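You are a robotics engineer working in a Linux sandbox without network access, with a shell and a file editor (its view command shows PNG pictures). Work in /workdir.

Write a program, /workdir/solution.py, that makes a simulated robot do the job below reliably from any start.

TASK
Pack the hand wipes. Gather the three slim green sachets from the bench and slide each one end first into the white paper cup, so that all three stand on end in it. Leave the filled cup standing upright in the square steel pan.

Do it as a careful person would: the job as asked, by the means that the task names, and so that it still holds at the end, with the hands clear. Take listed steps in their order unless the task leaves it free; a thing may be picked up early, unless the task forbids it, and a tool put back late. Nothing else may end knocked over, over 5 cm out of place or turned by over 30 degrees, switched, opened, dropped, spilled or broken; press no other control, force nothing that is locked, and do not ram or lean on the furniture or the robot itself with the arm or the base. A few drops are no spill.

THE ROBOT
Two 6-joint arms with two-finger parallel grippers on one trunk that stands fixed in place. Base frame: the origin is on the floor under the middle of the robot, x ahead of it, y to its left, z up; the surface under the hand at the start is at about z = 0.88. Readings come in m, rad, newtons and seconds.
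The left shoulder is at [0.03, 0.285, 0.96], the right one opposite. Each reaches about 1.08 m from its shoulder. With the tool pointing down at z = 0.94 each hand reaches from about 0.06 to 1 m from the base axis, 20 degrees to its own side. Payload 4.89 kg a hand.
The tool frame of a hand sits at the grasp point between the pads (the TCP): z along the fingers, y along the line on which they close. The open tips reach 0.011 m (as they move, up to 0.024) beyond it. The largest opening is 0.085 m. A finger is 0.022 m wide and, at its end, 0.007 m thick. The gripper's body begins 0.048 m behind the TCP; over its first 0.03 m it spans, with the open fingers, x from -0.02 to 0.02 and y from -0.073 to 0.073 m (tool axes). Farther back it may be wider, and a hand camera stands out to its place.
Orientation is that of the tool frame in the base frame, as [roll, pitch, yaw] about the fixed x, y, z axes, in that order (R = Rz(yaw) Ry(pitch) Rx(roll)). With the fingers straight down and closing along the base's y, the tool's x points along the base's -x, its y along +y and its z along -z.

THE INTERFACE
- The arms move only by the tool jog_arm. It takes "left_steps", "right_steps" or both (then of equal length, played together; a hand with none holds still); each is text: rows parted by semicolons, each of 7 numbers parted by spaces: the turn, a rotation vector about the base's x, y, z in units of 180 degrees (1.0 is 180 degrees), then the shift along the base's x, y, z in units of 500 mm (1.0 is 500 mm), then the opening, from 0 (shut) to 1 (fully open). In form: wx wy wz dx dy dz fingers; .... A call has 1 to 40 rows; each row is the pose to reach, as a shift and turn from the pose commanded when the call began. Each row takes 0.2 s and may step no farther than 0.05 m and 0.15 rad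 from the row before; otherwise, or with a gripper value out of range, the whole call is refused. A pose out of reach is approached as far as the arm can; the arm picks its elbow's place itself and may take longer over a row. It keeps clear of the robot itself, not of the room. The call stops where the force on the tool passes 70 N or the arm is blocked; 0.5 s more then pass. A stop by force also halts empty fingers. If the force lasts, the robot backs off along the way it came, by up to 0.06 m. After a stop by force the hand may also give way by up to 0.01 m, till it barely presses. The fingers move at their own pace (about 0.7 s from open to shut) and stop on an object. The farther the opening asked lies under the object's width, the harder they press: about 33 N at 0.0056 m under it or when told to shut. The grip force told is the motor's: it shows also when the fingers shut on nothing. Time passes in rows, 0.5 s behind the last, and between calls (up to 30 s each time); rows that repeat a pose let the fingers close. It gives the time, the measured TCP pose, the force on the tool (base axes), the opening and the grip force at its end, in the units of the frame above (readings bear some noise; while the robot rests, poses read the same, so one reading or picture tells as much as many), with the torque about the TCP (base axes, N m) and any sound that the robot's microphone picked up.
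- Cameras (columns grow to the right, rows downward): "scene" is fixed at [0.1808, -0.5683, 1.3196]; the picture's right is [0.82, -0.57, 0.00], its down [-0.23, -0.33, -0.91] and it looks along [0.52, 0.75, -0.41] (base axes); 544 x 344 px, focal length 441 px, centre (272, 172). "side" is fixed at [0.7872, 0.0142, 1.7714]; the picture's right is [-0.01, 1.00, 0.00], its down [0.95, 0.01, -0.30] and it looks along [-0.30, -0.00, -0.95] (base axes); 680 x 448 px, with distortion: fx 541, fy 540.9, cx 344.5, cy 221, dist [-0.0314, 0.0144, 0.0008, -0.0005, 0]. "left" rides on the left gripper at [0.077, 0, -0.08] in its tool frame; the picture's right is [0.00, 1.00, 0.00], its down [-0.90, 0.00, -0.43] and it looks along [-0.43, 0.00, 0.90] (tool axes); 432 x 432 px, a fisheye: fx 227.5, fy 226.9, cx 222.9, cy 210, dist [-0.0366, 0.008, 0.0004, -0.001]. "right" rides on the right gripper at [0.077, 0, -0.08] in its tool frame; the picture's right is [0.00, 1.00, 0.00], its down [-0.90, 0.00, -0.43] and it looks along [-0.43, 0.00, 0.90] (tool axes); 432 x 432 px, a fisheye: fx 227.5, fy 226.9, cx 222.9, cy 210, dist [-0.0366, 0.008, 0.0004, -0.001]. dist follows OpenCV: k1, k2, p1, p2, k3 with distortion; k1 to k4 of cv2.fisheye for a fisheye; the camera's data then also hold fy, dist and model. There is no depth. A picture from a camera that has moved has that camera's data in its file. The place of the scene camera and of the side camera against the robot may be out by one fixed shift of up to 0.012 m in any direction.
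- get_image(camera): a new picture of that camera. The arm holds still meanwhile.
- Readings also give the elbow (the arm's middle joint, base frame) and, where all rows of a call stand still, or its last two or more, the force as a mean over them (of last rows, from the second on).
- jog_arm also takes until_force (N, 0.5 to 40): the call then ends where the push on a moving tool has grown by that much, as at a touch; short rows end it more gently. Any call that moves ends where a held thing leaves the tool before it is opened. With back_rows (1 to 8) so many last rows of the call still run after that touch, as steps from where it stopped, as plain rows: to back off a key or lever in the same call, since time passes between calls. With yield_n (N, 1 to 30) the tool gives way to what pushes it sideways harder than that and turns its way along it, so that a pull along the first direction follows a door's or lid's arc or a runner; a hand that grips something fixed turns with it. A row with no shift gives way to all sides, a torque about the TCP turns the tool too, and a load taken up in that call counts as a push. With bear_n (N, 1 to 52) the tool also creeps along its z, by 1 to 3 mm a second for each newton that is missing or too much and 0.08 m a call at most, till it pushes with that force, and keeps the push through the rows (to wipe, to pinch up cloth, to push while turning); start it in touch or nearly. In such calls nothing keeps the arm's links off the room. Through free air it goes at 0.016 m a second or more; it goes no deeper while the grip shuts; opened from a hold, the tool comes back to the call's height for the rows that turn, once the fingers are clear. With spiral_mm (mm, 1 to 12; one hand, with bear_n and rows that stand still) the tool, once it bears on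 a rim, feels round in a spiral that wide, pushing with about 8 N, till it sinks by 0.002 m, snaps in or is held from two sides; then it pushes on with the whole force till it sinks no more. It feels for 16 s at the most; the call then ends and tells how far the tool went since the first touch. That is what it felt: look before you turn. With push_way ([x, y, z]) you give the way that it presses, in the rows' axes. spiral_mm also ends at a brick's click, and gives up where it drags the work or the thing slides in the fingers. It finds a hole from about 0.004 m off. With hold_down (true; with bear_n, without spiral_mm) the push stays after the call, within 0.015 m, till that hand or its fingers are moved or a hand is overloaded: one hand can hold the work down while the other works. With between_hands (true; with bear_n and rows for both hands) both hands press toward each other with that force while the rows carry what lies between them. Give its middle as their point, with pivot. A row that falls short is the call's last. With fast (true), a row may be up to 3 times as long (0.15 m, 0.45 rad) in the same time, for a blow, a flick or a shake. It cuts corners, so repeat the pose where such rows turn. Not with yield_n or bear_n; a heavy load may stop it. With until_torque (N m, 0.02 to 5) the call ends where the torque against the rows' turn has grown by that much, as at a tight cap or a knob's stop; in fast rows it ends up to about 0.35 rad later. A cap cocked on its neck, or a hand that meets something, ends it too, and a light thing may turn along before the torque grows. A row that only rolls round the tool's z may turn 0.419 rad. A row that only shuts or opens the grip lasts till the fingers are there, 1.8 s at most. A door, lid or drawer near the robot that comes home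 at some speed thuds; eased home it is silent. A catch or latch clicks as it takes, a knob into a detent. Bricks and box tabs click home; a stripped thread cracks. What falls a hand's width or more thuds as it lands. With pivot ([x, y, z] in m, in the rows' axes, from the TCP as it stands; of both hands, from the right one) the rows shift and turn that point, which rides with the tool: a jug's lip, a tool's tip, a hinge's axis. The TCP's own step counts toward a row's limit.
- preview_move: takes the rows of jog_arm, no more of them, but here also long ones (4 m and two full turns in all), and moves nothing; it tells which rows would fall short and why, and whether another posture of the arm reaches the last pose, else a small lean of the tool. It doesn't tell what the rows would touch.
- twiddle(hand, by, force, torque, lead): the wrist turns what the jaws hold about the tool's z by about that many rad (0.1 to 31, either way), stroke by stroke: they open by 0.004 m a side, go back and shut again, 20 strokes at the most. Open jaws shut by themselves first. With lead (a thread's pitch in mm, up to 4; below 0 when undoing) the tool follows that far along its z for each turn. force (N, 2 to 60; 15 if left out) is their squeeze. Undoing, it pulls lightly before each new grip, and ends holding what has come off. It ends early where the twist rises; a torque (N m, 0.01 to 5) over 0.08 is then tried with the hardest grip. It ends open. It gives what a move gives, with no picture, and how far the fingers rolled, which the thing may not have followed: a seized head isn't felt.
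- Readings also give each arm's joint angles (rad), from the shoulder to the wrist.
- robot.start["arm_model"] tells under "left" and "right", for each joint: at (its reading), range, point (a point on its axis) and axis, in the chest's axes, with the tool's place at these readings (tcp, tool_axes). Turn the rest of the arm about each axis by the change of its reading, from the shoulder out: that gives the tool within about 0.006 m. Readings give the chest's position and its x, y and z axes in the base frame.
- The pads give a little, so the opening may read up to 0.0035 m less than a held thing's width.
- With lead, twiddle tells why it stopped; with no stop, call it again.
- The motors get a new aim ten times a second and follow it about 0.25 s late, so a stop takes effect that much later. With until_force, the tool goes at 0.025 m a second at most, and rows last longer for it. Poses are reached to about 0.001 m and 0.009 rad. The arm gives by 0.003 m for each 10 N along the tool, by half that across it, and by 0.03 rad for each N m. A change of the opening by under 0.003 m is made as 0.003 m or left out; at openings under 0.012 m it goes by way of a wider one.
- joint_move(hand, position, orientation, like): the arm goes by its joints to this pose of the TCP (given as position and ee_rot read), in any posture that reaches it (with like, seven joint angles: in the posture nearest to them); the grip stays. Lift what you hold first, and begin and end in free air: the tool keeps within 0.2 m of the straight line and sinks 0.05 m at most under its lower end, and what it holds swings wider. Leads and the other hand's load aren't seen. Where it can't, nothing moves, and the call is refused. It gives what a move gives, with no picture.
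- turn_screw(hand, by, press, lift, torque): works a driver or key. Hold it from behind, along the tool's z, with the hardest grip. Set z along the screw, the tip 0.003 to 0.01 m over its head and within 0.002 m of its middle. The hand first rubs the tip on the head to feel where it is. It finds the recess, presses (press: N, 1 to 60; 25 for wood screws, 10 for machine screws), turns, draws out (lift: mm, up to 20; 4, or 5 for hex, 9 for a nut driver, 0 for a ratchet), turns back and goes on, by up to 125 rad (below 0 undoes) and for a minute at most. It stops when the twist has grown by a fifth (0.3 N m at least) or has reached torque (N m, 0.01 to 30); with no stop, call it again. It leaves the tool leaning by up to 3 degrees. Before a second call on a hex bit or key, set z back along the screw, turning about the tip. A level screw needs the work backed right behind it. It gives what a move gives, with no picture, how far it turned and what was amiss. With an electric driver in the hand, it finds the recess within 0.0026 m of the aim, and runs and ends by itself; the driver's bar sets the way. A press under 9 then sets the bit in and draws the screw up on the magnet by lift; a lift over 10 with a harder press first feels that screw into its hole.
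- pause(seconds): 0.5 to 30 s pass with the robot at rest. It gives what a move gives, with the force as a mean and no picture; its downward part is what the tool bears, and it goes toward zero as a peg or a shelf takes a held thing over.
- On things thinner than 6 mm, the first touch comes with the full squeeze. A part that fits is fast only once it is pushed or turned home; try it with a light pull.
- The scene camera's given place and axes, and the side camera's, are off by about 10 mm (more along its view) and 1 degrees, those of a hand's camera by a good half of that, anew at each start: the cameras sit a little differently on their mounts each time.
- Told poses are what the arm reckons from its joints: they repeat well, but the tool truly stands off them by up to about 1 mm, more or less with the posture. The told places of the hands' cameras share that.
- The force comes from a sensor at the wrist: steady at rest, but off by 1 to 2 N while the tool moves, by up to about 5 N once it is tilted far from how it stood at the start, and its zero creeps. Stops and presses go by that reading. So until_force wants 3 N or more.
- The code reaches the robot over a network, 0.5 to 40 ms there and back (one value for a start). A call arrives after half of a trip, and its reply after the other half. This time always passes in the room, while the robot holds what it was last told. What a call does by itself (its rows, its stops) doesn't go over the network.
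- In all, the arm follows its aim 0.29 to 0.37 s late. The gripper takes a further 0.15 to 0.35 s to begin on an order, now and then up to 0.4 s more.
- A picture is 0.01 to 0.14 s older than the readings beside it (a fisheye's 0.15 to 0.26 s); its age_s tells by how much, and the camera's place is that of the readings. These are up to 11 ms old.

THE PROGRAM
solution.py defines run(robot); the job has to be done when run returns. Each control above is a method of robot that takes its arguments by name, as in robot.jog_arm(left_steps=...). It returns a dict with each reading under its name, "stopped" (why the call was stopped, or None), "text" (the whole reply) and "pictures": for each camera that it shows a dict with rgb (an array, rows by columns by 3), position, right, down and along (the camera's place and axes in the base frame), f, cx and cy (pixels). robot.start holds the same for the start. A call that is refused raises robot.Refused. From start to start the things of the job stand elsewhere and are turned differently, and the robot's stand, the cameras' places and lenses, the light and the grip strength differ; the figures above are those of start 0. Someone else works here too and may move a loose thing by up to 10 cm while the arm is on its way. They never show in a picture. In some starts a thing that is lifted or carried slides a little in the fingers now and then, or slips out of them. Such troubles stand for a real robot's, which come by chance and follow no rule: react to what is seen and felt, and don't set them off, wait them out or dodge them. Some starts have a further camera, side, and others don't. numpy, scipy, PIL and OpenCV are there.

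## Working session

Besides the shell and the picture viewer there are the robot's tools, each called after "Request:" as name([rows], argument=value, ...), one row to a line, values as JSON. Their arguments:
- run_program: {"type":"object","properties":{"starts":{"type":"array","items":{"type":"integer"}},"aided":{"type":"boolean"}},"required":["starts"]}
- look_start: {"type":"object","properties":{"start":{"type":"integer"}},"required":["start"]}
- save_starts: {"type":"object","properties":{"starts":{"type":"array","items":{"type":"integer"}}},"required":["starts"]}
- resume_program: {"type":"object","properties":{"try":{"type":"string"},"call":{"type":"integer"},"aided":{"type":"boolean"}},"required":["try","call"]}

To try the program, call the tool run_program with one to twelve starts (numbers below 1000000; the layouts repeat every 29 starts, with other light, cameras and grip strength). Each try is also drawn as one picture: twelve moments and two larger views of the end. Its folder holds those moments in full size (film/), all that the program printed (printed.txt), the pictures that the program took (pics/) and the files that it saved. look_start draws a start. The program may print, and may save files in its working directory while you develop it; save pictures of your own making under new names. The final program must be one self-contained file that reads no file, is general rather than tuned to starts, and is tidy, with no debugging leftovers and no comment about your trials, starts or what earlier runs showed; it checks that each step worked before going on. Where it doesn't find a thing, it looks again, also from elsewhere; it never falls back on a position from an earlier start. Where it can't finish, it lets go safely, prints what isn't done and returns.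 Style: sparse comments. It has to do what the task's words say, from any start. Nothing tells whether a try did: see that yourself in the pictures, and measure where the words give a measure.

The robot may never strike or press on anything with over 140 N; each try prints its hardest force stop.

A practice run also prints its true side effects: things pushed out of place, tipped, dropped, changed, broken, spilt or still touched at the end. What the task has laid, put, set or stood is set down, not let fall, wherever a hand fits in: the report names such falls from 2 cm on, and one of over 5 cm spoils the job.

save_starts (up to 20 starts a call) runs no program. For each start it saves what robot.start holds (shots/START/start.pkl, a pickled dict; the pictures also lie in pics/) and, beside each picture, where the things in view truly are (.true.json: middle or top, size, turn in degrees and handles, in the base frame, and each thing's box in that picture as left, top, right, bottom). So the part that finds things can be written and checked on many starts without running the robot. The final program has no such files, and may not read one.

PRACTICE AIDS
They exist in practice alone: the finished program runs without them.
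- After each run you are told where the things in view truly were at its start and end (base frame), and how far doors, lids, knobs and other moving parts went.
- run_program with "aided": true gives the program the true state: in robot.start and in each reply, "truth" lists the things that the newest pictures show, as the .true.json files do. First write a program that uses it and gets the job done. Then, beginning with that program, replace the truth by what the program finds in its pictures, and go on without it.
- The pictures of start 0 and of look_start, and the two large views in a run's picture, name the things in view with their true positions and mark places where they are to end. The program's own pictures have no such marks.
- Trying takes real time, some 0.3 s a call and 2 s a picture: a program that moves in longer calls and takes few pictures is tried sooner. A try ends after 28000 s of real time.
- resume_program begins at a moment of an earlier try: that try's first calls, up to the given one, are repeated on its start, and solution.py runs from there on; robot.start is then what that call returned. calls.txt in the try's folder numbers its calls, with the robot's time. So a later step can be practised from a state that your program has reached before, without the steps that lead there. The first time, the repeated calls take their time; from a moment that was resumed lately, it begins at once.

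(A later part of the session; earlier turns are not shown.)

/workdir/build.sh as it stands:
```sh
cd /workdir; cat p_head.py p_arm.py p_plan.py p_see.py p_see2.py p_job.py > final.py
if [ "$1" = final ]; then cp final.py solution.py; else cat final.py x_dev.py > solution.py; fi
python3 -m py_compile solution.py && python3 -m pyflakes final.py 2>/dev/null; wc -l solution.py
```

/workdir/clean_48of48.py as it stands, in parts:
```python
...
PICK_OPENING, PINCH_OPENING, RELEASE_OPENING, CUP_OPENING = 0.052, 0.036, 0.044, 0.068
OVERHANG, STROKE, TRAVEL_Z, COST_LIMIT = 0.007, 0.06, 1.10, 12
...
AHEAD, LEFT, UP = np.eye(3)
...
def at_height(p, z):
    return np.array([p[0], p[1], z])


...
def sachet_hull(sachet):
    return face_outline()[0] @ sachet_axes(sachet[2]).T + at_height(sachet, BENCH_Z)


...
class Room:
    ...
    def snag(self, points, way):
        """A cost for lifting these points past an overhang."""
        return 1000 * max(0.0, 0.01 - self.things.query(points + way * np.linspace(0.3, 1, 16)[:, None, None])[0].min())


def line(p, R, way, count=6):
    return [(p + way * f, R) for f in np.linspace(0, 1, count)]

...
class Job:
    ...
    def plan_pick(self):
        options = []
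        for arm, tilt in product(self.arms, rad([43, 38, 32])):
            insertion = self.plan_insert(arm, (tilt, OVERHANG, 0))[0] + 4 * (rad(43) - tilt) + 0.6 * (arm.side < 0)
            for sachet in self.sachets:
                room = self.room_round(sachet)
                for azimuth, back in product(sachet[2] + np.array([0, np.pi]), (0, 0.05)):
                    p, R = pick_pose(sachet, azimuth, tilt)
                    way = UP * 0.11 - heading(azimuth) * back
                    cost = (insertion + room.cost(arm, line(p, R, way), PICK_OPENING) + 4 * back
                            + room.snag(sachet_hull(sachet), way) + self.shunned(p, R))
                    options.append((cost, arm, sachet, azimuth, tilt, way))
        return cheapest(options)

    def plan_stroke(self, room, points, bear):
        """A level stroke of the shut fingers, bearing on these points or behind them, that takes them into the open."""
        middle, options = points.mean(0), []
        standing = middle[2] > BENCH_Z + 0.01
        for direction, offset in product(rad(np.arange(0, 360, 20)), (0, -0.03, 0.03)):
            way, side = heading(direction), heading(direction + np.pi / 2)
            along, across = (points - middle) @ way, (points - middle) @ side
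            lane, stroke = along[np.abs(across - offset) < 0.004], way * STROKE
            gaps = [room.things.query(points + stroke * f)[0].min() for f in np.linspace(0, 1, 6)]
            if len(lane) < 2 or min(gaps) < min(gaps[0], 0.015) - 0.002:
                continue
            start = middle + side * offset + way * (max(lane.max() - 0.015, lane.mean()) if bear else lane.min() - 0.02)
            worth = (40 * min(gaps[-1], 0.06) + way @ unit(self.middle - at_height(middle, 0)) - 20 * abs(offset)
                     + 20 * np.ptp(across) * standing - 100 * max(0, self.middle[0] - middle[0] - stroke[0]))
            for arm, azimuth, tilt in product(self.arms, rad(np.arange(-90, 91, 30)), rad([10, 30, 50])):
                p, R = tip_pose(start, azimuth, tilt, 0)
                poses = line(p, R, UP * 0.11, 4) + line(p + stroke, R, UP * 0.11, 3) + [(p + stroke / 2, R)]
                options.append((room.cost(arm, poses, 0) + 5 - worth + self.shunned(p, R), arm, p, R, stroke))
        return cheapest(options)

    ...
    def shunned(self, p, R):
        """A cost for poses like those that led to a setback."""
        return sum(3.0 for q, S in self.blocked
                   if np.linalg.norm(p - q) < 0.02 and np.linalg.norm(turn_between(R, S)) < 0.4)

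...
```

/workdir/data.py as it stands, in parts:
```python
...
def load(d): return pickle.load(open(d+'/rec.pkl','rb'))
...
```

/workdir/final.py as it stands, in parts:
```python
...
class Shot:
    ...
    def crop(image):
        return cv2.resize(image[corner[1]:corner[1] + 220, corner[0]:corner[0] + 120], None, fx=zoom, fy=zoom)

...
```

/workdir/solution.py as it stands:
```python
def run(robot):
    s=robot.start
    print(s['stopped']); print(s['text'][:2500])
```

```bash
cd /workdir && python3 - <<'E'
s=open('p_job.py').read()
a='''                    cost = (insertion + room.cost(arm, line(p, R, way), PICK_OPENING) + 4 * back
                            + room.snag(sachet_hull(sachet), way) + self.shunned(p, R))
'''
b='''                    poses = line(p, R, way) + [(at_height(p + way, TRAVEL_Z), R)]
                    cost = (insertion + room.cost(arm, poses, PICK_OPENING) + 4 * back
                            + room.snag(sachet_hull(sachet), way) + self.shunned(p, R))
'''
assert a in s; s=s.replace(a,b)
a='''                poses = line(p, R, UP * 0.11, 4) + line(p + stroke, R, UP * 0.11, 3) + [(p + stroke / 2, R)]
'''
b='''                poses = (line(p, R, UP * 0.11, 4) + line(p + stroke, R, UP * 0.11, 3)
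                         + [(p + stroke / 2, R), (at_height(p, TRAVEL_Z), R)])
'''
assert a in s; s=s.replace(a,b)
open('p_job.py','w').write(s)
E
sh build.sh final; diff clean_48of48.py solution.py; awk 'length>120' solution.py | wc -l; grep -n -E "open\(|pickle|truth|import os" solution.py; md5sum solution.py
```

```text
1180 solution.py
883c883,884
<                     cost = (insertion + room.cost(arm, line(p, R, way), PICK_OPENING) + 4 * back
---
>                     poses = line(p, R, way) + [(at_height(p + way, TRAVEL_Z), R)]
>                     cost = (insertion + room.cost(arm, poses, PICK_OPENING) + 4 * back
904c905,906
<                 poses = line(p, R, UP * 0.11, 4) + line(p + stroke, R, UP * 0.11, 3) + [(p + stroke / 2, R)]
---
>                 poses = (line(p, R, UP * 0.11, 4) + line(p + stroke, R, UP * 0.11, 3)
>                          + [(p + stroke / 2, R), (at_height(p, TRAVEL_Z), R)])
0
c4d17e6d1684c0ae162b43316b102330  solution.py
```

Request:
run_program(starts=[27183,71828,161803,223607,314159,377001,466920,577215,693147,764223,866025,944562], aided=false)

```text
start 27183: the program ran to its end; ended at 270 s after 133 calls; force stops 0; side effects: none; picture: runs/034_start27183/film.png
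truly, at the start (base frame, m): wipe sachet middle [0.581, -0.12, 0.882], turned -90.0 degrees; wipes cup top [0.782, -0.059, 0.886], turned -81.0 degrees; wipe sachet middle [0.581, 0.06, 0.882], turned -90.0 degrees; wipe sachet middle [0.581, -0.03, 0.882], turned -90.0 degrees; paper cup middle [0.782, -0.059, 0.934], turned -81.0 degrees; steel pan top [0.646, 0.468, 0.884], turned 179.0 degrees; steel food pan middle [0.646, 0.468, 0.93], turned 179.0 degrees
truly, at the end (base frame, m): wipe sachet middle [0.651, 0.475, 0.939], turned 139.0 degrees; wipes cup top [0.648, 0.468, 0.89], turned -31.0 degrees; wipe sachet middle [0.657, 0.482, 0.939], turned 139.0 degrees; wipe sachet middle [0.655, 0.477, 0.939], turned 139.0 degrees; paper cup middle [0.648, 0.468, 0.938], turned -31.0 degrees; steel pan top [0.646, 0.468, 0.884], turned 179.0 degrees; steel food pan middle [0.646, 0.468, 0.93], turned 179.0 degrees; dish brush middle [0.615, -0.57, 0.9], turned -90.0 degrees; top utensil cabinet drawer middle [0.738, 0.315, 0.749], slid to 0.0 (shut 0.0, open 0.475)
truly, parts that move: supplies cabinet drawer slides from 0 (shut) to 475 (open) mm: 0 at the start, 0 to 0 on the way, 0 at the end; top utensil cabinet drawer slides from 0 (shut) to 475 (open) mm: 0 at the start, 0 to 0 on the way, 0 at the end; second utensil cabinet drawer slides from 0 (shut) to 475 (open) mm: 0 at the start, 0 to 0 on the way, 0 at the end; spray bottle trigger turns from 0 (shut) to 20 (open) degrees: -0 at the start, -0 to -0 on the way, -0 at the end

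start 71828: the program ran to its end; ended at 265 s after 132 calls; force stops 0; side effects: none; picture: runs/034_start71828/film.png
truly, at the start (base frame, m): wipe sachet middle [0.631, -0.22, 0.882], turned -90.0 degrees; wipes cup top [0.805, -0.123, 0.886], turned -143.0 degrees; wipe sachet middle [0.631, -0.04, 0.882], turned -90.0 degrees; wipe sachet middle [0.631, -0.13, 0.882], turned -90.0 degrees; paper cup middle [0.805, -0.123, 0.934], turned -143.0 degrees; steel pan top [0.767, 0.306, 0.884], turned -115.0 degrees; steel food pan middle [0.767, 0.306, 0.93], turned -115.0 degrees
truly, at the end (base frame, m): wipe sachet middle [0.781, 0.31, 0.939], turned 117.0 degrees; wipes cup top [0.768, 0.304, 0.89], turned -114.0 degrees; wipe sachet middle [0.774, 0.305, 0.939], turned 117.0 degrees; wipe sachet middle [0.776, 0.31, 0.939], turned 117.0 degrees; paper cup middle [0.768, 0.304, 0.938], turned -114.0 degrees; steel pan top [0.767, 0.306, 0.884], turned -115.0 degrees; steel food pan middle [0.767, 0.306, 0.93], turned -115.0 degrees; top utensil cabinet drawer middle [0.788, 0.215, 0.749], slid to 0.0 (shut 0.0, open 0.475); dish brush middle [0.665, -0.67, 0.9], turned -90.0 degrees
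truly, parts that move: supplies cabinet drawer slides from 0 (shut) to 475 (open) mm: 0 at the start, 0 to 0 on the way, 0 at the end; top utensil cabinet drawer slides from 0 (shut) to 475 (open) mm: 0 at the start, 0 to 0 on the way, 0 at the end; second utensil cabinet drawer slides from 0 (shut) to 475 (open) mm: 0 at the start, 0 to 0 on the way, 0 at the end

start 161803: the program ran to its end; ended at 275 s after 138 calls; force stops 0; side effects: none; picture: runs/034_start161803/film.png
truly, at the start (base frame, m): wipe sachet middle [0.581, -0.12, 0.882], turned -90.0 degrees; wipes cup top [0.811, 0.163, 0.886], turned 62.0 degrees; wipe sachet middle [0.581, 0.06, 0.882], turned -90.0 degrees; wipe sachet middle [0.581, -0.03, 0.882], turned -90.0 degrees; paper cup middle [0.811, 0.163, 0.934], turned 62.0 degrees; steel pan top [0.649, 0.261, 0.884], turned -111.0 degrees; steel food pan middle [0.649, 0.261, 0.93], turned -111.0 degrees; supplies cabinet drawer middle [0.737, -0.215, 0.744], slid to 0.0 (shut 0.0, open 0.475)
truly, at the end (base frame, m): wipe sachet middle [0.657, 0.266, 0.939], turned 102.0 degrees; wipes cup top [0.648, 0.262, 0.89], turned 61.0 degrees; wipe sachet middle [0.661, 0.268, 0.939], turned 102.0 degrees; wipe sachet middle [0.653, 0.265, 0.939], turned 102.0 degrees; paper cup middle [0.648, 0.262, 0.938], turned 61.0 degrees; steel pan top [0.649, 0.261, 0.884], turned -111.0 degrees; steel food pan middle [0.649, 0.261, 0.93], turned -111.0 degrees; dish brush middle [0.615, -0.57, 0.9], turned -90.0 degrees; top utensil cabinet drawer middle [0.738, 0.315, 0.749], slid to 0.0 (shut 0.0, open 0.475)
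truly, parts that move: supplies cabinet drawer slides from 0 (shut) to 475 (open) mm: 0 at the start, 0 to 0 on the way, 0 at the end; top utensil cabinet drawer slides from 0 (shut) to 475 (open) mm: 0 at the start, 0 to 0 on the way, 0 at the end; second utensil cabinet drawer slides from 0 (shut) to 475 (open) mm: 0 at the start, 0 to 0 on the way, 0 at the end

start 223607: the program ran to its end; ended at 270 s after 133 calls; force stops 0; side effects: none; picture: runs/034_start223607/film.png
truly, at the start (base frame, m): wipe sachet middle [0.581, -0.17, 0.882], turned -90.0 degrees; wipes cup top [0.744, -0.088, 0.886], turned 89.0 degrees; wipe sachet middle [0.581, 0.01, 0.882], turned -90.0 degrees; wipe sachet middle [0.581, -0.08, 0.882], turned -90.0 degrees; paper cup middle [0.744, -0.088, 0.934], turned 89.0 degrees; steel pan top [0.707, 0.175, 0.884], turned 112.0 degrees; steel food pan middle [0.707, 0.175, 0.93], turned 112.0 degrees; top utensil cabinet drawer middle [0.738, 0.265, 0.749], slid to 0.0 (shut 0.0, open 0.475)
truly, at the end (base frame, m): wipe sachet middle [0.721, 0.176, 0.939], turned 98.0 degrees; wipes cup top [0.707, 0.175, 0.89], turned 99.0 degrees; wipe sachet middle [0.713, 0.176, 0.939], turned 98.0 degrees; wipe sachet middle [0.717, 0.178, 0.939], turned 98.0 degrees; paper cup middle [0.707, 0.175, 0.938], turned 99.0 degrees; steel pan top [0.707, 0.175, 0.884], turned 112.0 degrees; steel food pan middle [0.707, 0.175, 0.93], turned 112.0 degrees; dish brush middle [0.615, -0.62, 0.9], turned -90.0 degrees; top utensil cabinet drawer middle [0.738, 0.265, 0.749], slid to 0.0 (shut 0.0, open 0.475)
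truly, parts that move: top utensil cabinet drawer slides from 0 (shut) to 475 (open) mm: 0 at the start, 0 to 0 on the way, 0 at the end; supplies cabinet drawer slides from 0 (shut) to 475 (open) mm: 0 at the start, 0 to 0 on the way, 0 at the end; second utensil cabinet drawer slides from 0 (shut) to 475 (open) mm: 0 at the start, 0 to 0 on the way, 0 at the end

start 314159: the program ran to its end; ended at 281 s after 138 calls; force stops 0; side effects: none; picture: runs/034_start314159/film.png
truly, at the start (base frame, m): wipe sachet middle [0.681, -0.17, 0.882], turned -90.0 degrees; wipes cup top [0.99, 0.072, 0.886], turned -79.0 degrees; wipe sachet middle [0.681, 0.01, 0.882], turned -90.0 degrees; wipe sachet middle [0.681, -0.08, 0.882], turned -90.0 degrees; paper cup middle [0.99, 0.072, 0.934], turned -79.0 degrees; steel pan top [0.734, 0.295, 0.884], turned 24.0 degrees; steel food pan middle [0.734, 0.295, 0.93], turned 24.0 degrees
truly, at the end (base frame, m): wipe sachet middle [0.74, 0.292, 0.938], turned 70.0 degrees; wipes cup top [0.734, 0.293, 0.89], turned -69.0 degrees; wipe sachet middle [0.748, 0.289, 0.938], turned 70.0 degrees; wipe sachet middle [0.743, 0.288, 0.938], turned 70.0 degrees; paper cup middle [0.734, 0.293, 0.938], turned -69.0 degrees; steel pan top [0.734, 0.295, 0.884], turned 24.0 degrees; steel food pan middle [0.734, 0.295, 0.93], turned 24.0 degrees; top utensil cabinet drawer middle [0.838, 0.265, 0.749], slid to 0.0 (shut 0.0, open 0.475)
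truly, parts that move: supplies cabinet drawer slides from 0 (shut) to 475 (open) mm: 0 at the start, 0 to 0 on the way, 0 at the end; top utensil cabinet drawer slides from 0 (shut) to 475 (open) mm: 0 at the start, 0 to 0 on the way, 0 at the end; second utensil cabinet drawer slides from 0 (shut) to 475 (open) mm: 0 at the start, 0 to 0 on the way, 0 at the end; spray bottle trigger turns from 0 (shut) to 20 (open) degrees: -0 at the start, -0 to -0 on the way, -0 at the end

start 377001: the program ran to its end; ended at 275 s after 134 calls; force stops 0; side effects: none; picture: runs/034_start377001/film.png
truly, at the start (base frame, m): wipe sachet middle [0.581, -0.17, 0.882], turned -90.0 degrees; wipes cup top [0.811, 0.084, 0.886], turned -29.0 degrees; wipe sachet middle [0.581, 0.01, 0.882], turned -90.0 degrees; wipe sachet middle [0.581, -0.08, 0.882], turned -90.0 degrees; paper cup middle [0.811, 0.084, 0.934], turned -29.0 degrees; steel pan top [0.637, 0.189, 0.884], turned -91.0 degrees; steel food pan middle [0.637, 0.189, 0.93], turned -91.0 degrees; dinner plate middle [0.895, -0.33, 0.892], turned -90.0 degrees; supplies cabinet drawer middle [0.737, -0.265, 0.744], slid to 0.0 (shut 0.0, open 0.475); mug middle [0.82, -0.55, 0.927], turned -130.0 degrees; fork middle [0.95, -0.172, 0.883], turned -93.0 degrees; fork middle [0.942, -0.138, 0.883], turned -88.0 degrees; dish brush middle [0.615, -0.62, 0.9], turned -90.0 degrees
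truly, at the end (base frame, m): wipe sachet middle [0.642, 0.204, 0.939], turned 148.0 degrees; wipes cup top [0.636, 0.191, 0.89], turned 17.0 degrees; wipe sachet middle [0.626, 0.183, 0.939], turned 145.0 degrees; wipe sachet middle [0.638, 0.201, 0.939], turned 148.0 degrees; paper cup middle [0.636, 0.191, 0.938], turned 17.0 degrees; steel pan top [0.637, 0.189, 0.884], turned -91.0 degrees; steel food pan middle [0.637, 0.189, 0.93], turned -91.0 degrees; dish brush middle [0.615, -0.62, 0.9], turned -90.0 degrees
truly, parts that move: supplies cabinet drawer slides from 0 (shut) to 475 (open) mm: 0 at the start, 0 to 0 on the way, 0 at the end; top utensil cabinet drawer slides from 0 (shut) to 475 (open) mm: 0 at the start, 0 to 0 on the way, 0 at the end; second utensil cabinet drawer slides from 0 (shut) to 475 (open) mm: 0 at the start, 0 to 0 on the way, 0 at the end

start 466920: the program ran to its end; ended at 273 s after 137 calls; force stops 0; side effects: none; picture: runs/034_start466920/film.png
truly, at the start (base frame, m): wipe sachet middle [0.631, -0.17, 0.882], turned -90.0 degrees; wipes cup top [0.846, 0.062, 0.886], turned -21.0 degrees; wipe sachet middle [0.631, 0.01, 0.882], turned -90.0 degrees; wipe sachet middle [0.631, -0.08, 0.882], turned -90.0 degrees; paper cup middle [0.846, 0.062, 0.934], turned -21.0 degrees; steel pan top [0.693, 0.385, 0.884], turned -154.0 degrees; steel food pan middle [0.693, 0.385, 0.93], turned -154.0 degrees; top utensil cabinet drawer middle [0.788, 0.265, 0.749], slid to 0.0 (shut 0.0, open 0.475)
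truly, at the end (base frame, m): wipe sachet middle [0.701, 0.39, 0.938], turned 103.0 degrees; wipes cup top [0.693, 0.386, 0.89], turned -20.0 degrees; wipe sachet middle [0.697, 0.39, 0.938], turned 103.0 degrees; wipe sachet middle [0.705, 0.391, 0.938], turned 103.0 degrees; paper cup middle [0.693, 0.386, 0.938], turned -20.0 degrees; steel pan top [0.693, 0.385, 0.884], turned -154.0 degrees; steel food pan middle [0.693, 0.385, 0.93], turned -154.0 degrees; dish brush middle [0.665, -0.62, 0.9], turned -90.0 degrees
truly, parts that move: top utensil cabinet drawer slides from 0 (shut) to 475 (open) mm: 0 at the start, 0 to 0 on the way, 0 at the end; supplies cabinet drawer slides from 0 (shut) to 475 (open) mm: 0 at the start, 0 to 0 on the way, 0 at the end; second utensil cabinet drawer slides from 0 (shut) to 475 (open) mm: 0 at the start, 0 to 0 on the way, 0 at the end

start 577215: the program ran to its end; ended at 268 s after 132 calls; force stops 0; side effects: none; picture: runs/034_start577215/film.png
truly, at the start (base frame, m): wipe sachet middle [0.681, -0.17, 0.882], turned -90.0 degrees; wipes cup top [0.902, -0.059, 0.886], turned -100.0 degrees; wipe sachet middle [0.681, 0.01, 0.882], turned -90.0 degrees; wipe sachet middle [0.681, -0.08, 0.882], turned -90.0 degrees; paper cup middle [0.902, -0.059, 0.934], turned -100.0 degrees; steel pan top [0.7, 0.41, 0.884], turned 34.0 degrees; steel food pan middle [0.7, 0.41, 0.93], turned 34.0 degrees
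truly, at the end (base frame, m): wipe sachet middle [0.709, 0.413, 0.938], turned 88.0 degrees; wipes cup top [0.699, 0.41, 0.89], turned -105.0 degrees; wipe sachet middle [0.704, 0.413, 0.938], turned 88.0 degrees; wipe sachet middle [0.713, 0.411, 0.938], turned 89.0 degrees; paper cup middle [0.699, 0.41, 0.938], turned -105.0 degrees; steel pan top [0.7, 0.41, 0.884], turned 34.0 degrees; steel food pan middle [0.7, 0.41, 0.93], turned 34.0 degrees
truly, parts that move: supplies cabinet drawer slides from 0 (shut) to 475 (open) mm: 0 at the start, 0 to 0 on the way, 0 at the end; top utensil cabinet drawer slides from 0 (shut) to 475 (open) mm: 0 at the start, 0 to 0 on the way, 0 at the end; spray bottle trigger turns from 0 (shut) to 20 (open) degrees: -0 at the start, -0 to -0 on the way, -0 at the end; second utensil cabinet drawer slides from 0 (shut) to 475 (open) mm: 0 at the start, 0 to 0 on the way, 0 at the end

start 693147: the program ran to its end; ended at 290 s after 141 calls; force stops 0; side effects: none; picture: runs/034_start693147/film.png
truly, at the start (base frame, m): wipe sachet middle [0.631, -0.12, 0.882], turned -90.0 degrees; wipes cup top [0.935, 0.074, 0.886], turned 146.0 degrees; wipe sachet middle [0.631, 0.06, 0.882], turned -90.0 degrees; wipe sachet middle [0.631, -0.03, 0.882], turned -90.0 degrees; paper cup middle [0.935, 0.074, 0.934], turned 146.0 degrees; steel pan top [0.619, 0.355, 0.884], turned 140.0 degrees; steel food pan middle [0.619, 0.355, 0.93], turned 140.0 degrees; top utensil cabinet drawer middle [0.788, 0.315, 0.749], slid to 0.0 (shut 0.0, open 0.475)
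truly, at the end (base frame, m): wipe sachet middle [0.628, 0.362, 0.938], turned 114.0 degrees; wipes cup top [0.619, 0.356, 0.89], turned 162.0 degrees; wipe sachet middle [0.633, 0.362, 0.939], turned 114.0 degrees; wipe sachet middle [0.624, 0.355, 0.938], turned 114.0 degrees; paper cup middle [0.619, 0.356, 0.938], turned 162.0 degrees; steel pan top [0.619, 0.355, 0.884], turned 140.0 degrees; steel food pan middle [0.619, 0.355, 0.93], turned 140.0 degrees; dish brush middle [0.665, -0.57, 0.9], turned -90.0 degrees
truly, parts that move: top utensil cabinet drawer slides from 0 (shut) to 475 (open) mm: 0 at the start, 0 to 0 on the way, 0 at the end; supplies cabinet drawer slides from 0 (shut) to 475 (open) mm: 0 at the start, 0 to 0 on the way, 0 at the end; second utensil cabinet drawer slides from 0 (shut) to 475 (open) mm: 0 at the start, 0 to 0 on the way, 0 at the end; spray bottle trigger turns from 0 (shut) to 20 (open) degrees: -0 at the start, -0 to -0 on the way, -0 at the end

start 764223: the program ran to its end; ended at 262 s after 133 calls; force stops 0; side effects: none; picture: runs/034_start764223/film.png
truly, at the start (base frame, m): wipe sachet middle [0.631, -0.17, 0.882], turned -90.0 degrees; wipes cup top [0.835, 0.161, 0.886], turned -124.0 degrees; wipe sachet middle [0.631, 0.01, 0.882], turned -90.0 degrees; wipe sachet middle [0.631, -0.08, 0.882], turned -90.0 degrees; paper cup middle [0.835, 0.161, 0.934], turned -124.0 degrees; steel pan top [0.596, 0.304, 0.884], turned 97.0 degrees; steel food pan middle [0.596, 0.304, 0.93], turned 97.0 degrees; supplies cabinet drawer middle [0.787, -0.265, 0.744], slid to 0.0 (shut 0.0, open 0.475)
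truly, at the end (base frame, m): wipe sachet middle [0.612, 0.308, 0.939], turned 103.0 degrees; wipes cup top [0.597, 0.305, 0.89], turned -125.0 degrees; wipe sachet middle [0.603, 0.307, 0.939], turned 103.0 degrees; wipe sachet middle [0.607, 0.308, 0.939], turned 103.0 degrees; paper cup middle [0.597, 0.305, 0.938], turned -125.0 degrees; steel pan top [0.596, 0.304, 0.884], turned 97.0 degrees; steel food pan middle [0.596, 0.304, 0.93], turned 97.0 degrees; dish brush middle [0.665, -0.62, 0.9], turned -90.0 degrees
truly, parts that move: supplies cabinet drawer slides from 0 (shut) to 475 (open) mm: 0 at the start, 0 to 0 on the way, 0 at the end; top utensil cabinet drawer slides from 0 (shut) to 475 (open) mm: 0 at the start, 0 to 0 on the way, 0 at the end; second utensil cabinet drawer slides from 0 (shut) to 475 (open) mm: 0 at the start, 0 to 0 on the way, 0 at the end

start 866025: the program ran to its end; ended at 267 s after 134 calls; force stops 0; side effects: none; picture: runs/034_start866025/film.png
truly, at the start (base frame, m): wipe sachet middle [0.631, -0.17, 0.882], turned -90.0 degrees; wipes cup top [0.839, 0.092, 0.886], turned 127.0 degrees; wipe sachet middle [0.631, 0.01, 0.882], turned -90.0 degrees; wipe sachet middle [0.631, -0.08, 0.882], turned -90.0 degrees; paper cup middle [0.839, 0.092, 0.934], turned 127.0 degrees; steel pan top [0.741, 0.299, 0.884], turned -15.0 degrees; steel food pan middle [0.741, 0.299, 0.93], turned -15.0 degrees
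truly, at the end (base frame, m): wipe sachet middle [0.751, 0.306, 0.938], turned 128.0 degrees; wipes cup top [0.742, 0.301, 0.89], turned 157.0 degrees; wipe sachet middle [0.746, 0.305, 0.938], turned 128.0 degrees; wipe sachet middle [0.754, 0.309, 0.939], turned 128.0 degrees; paper cup middle [0.742, 0.301, 0.938], turned 157.0 degrees; steel pan top [0.741, 0.299, 0.884], turned -15.0 degrees; steel food pan middle [0.741, 0.299, 0.93], turned -15.0 degrees; top utensil cabinet drawer middle [0.788, 0.265, 0.749], slid to 0.0 (shut 0.0, open 0.475); dish brush middle [0.665, -0.62, 0.9], turned -90.0 degrees
truly, parts that move: supplies cabinet drawer slides from 0 (shut) to 475 (open) mm: 0 at the start, 0 to 0 on the way, 0 at the end; top utensil cabinet drawer slides from 0 (shut) to 475 (open) mm: 0 at the start, 0 to 0 on the way, 0 at the end; second utensil cabinet drawer slides from 0 (shut) to 475 (open) mm: 0 at the start, 0 to 0 on the way, 0 at the end

start 944562: the program ran to its end; ended at 265 s after 139 calls; force stops 0; side effects: none; picture: runs/034_start944562/film.png
truly, at the start (base frame, m): wipe sachet middle [0.631, -0.12, 0.882], turned -90.0 degrees; wipes cup top [0.836, 0.27, 0.886], turned -171.0 degrees; wipe sachet middle [0.631, 0.06, 0.882], turned -90.0 degrees; wipe sachet middle [0.631, -0.03, 0.882], turned -90.0 degrees; paper cup middle [0.836, 0.27, 0.934], turned -171.0 degrees; steel pan top [0.776, 0.429, 0.884], turned -103.0 degrees; steel food pan middle [0.776, 0.429, 0.93], turned -103.0 degrees
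truly, at the end (base frame, m): wipe sachet middle [0.78, 0.432, 0.938], turned 110.0 degrees; wipes cup top [0.778, 0.429, 0.89], turned -173.0 degrees; wipe sachet middle [0.79, 0.435, 0.938], turned 110.0 degrees; wipe sachet middle [0.784, 0.433, 0.938], turned 110.0 degrees; paper cup middle [0.778, 0.429, 0.938], turned -173.0 degrees; steel pan top [0.776, 0.429, 0.884], turned -103.0 degrees; steel food pan middle [0.776, 0.429, 0.93], turned -103.0 degrees; side plate middle [0.915, 0.719, 0.909], turned -39.0 degrees; side plate middle [0.915, 0.72, 0.902], turned -56.0 degrees; side plate middle [0.915, 0.719, 0.896], turned -73.0 degrees; dish brush middle [0.665, -0.57, 0.9], turned -90.0 degrees; side plate middle [0.915, 0.72, 0.89], turned -90.0 degrees; top utensil cabinet drawer middle [0.788, 0.315, 0.749], slid to 0.0 (shut 0.0, open 0.475)
truly, parts that move: dial turns from 0 (shut) to 355 (open) degrees: 0 at the start, 0 to 0 on the way, 0 at the end; supplies cabinet drawer slides from 0 (shut) to 475 (open) mm: 0 at the start, 0 to 0 on the way, 0 at the end; top utensil cabinet drawer slides from 0 (shut) to 475 (open) mm: 0 at the start, 0 to 0 on the way, 0 at the end; second utensil cabinet drawer slides from 0 (shut) to 475 (open) mm: 0 at the start, 0 to 0 on the way, 0 at the end
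```

```bash
cd /workdir && cat runs/034_*/printed.txt | wc -c; python3 - <<'E'
from PIL import Image, ImageDraw
import glob, json, numpy as np
ds=sorted(glob.glob('runs/034_*'))
im=Image.new('RGB',(130*12,130*4+60))
for i,d in enumerate(ds):
    names=sorted(glob.glob(d+'/pics/*_left.png')+glob.glob(d+'/pics/*_right.png'))
    J=[json.load(open(n[:-3]+'json')) for n in names]
    low=[k for k,j in enumerate(J) if j['position'][2]<0.975]
    for r,k in enumerate(low[:3]):
        im.paste(Image.open(names[k+1]).crop((158,190,288,320)),(130*i,130*r))
    im.paste(Image.open(names[-1]).crop((158,110,288,300)),(130*i,390))
    ImageDraw.Draw(im).text((130*i+2,2),d.split('start')[1]+' n=%d'%len(low),fill=(255,0,0))
im.save('tmp_034.png')
E
md5sum solution.py final.py runs/034_start944562/solution.py
```

```text
0
c4d17e6d1684c0ae162b43316b102330  solution.py
c4d17e6d1684c0ae162b43316b102330  final.py
c4d17e6d1684c0ae162b43316b102330  runs/034_start944562/solution.py
```

View /workdir/tmp_034.png

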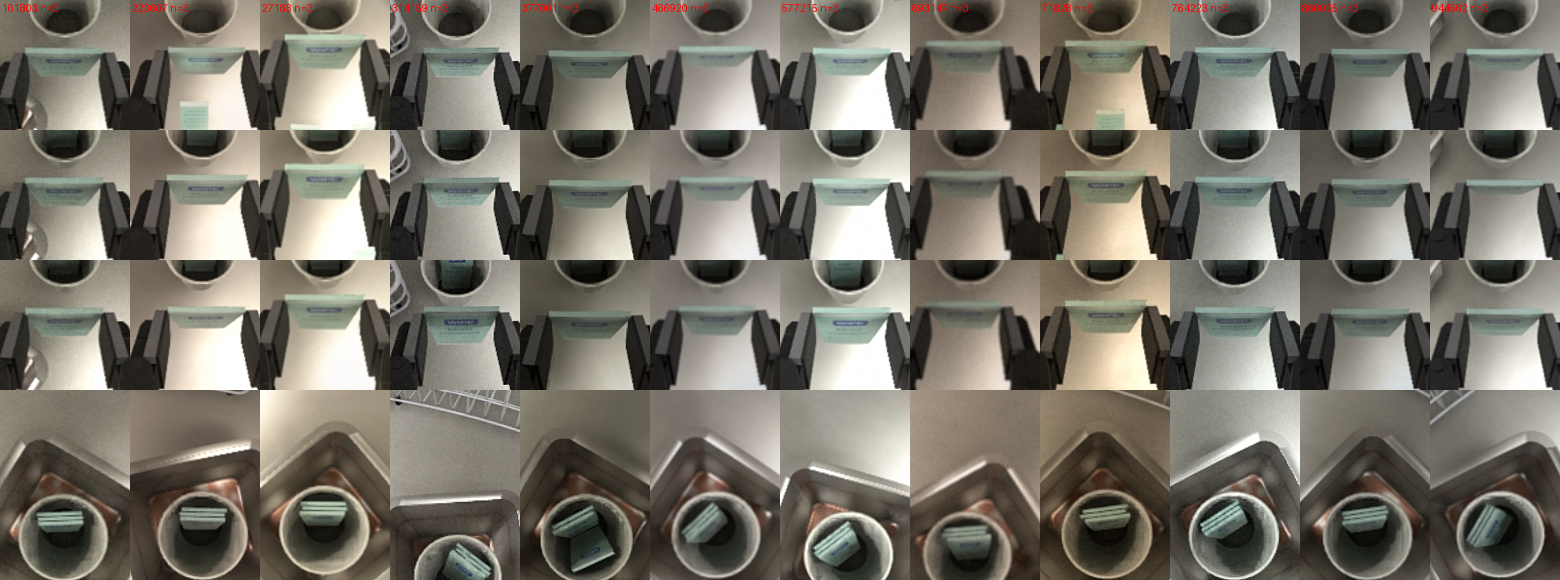

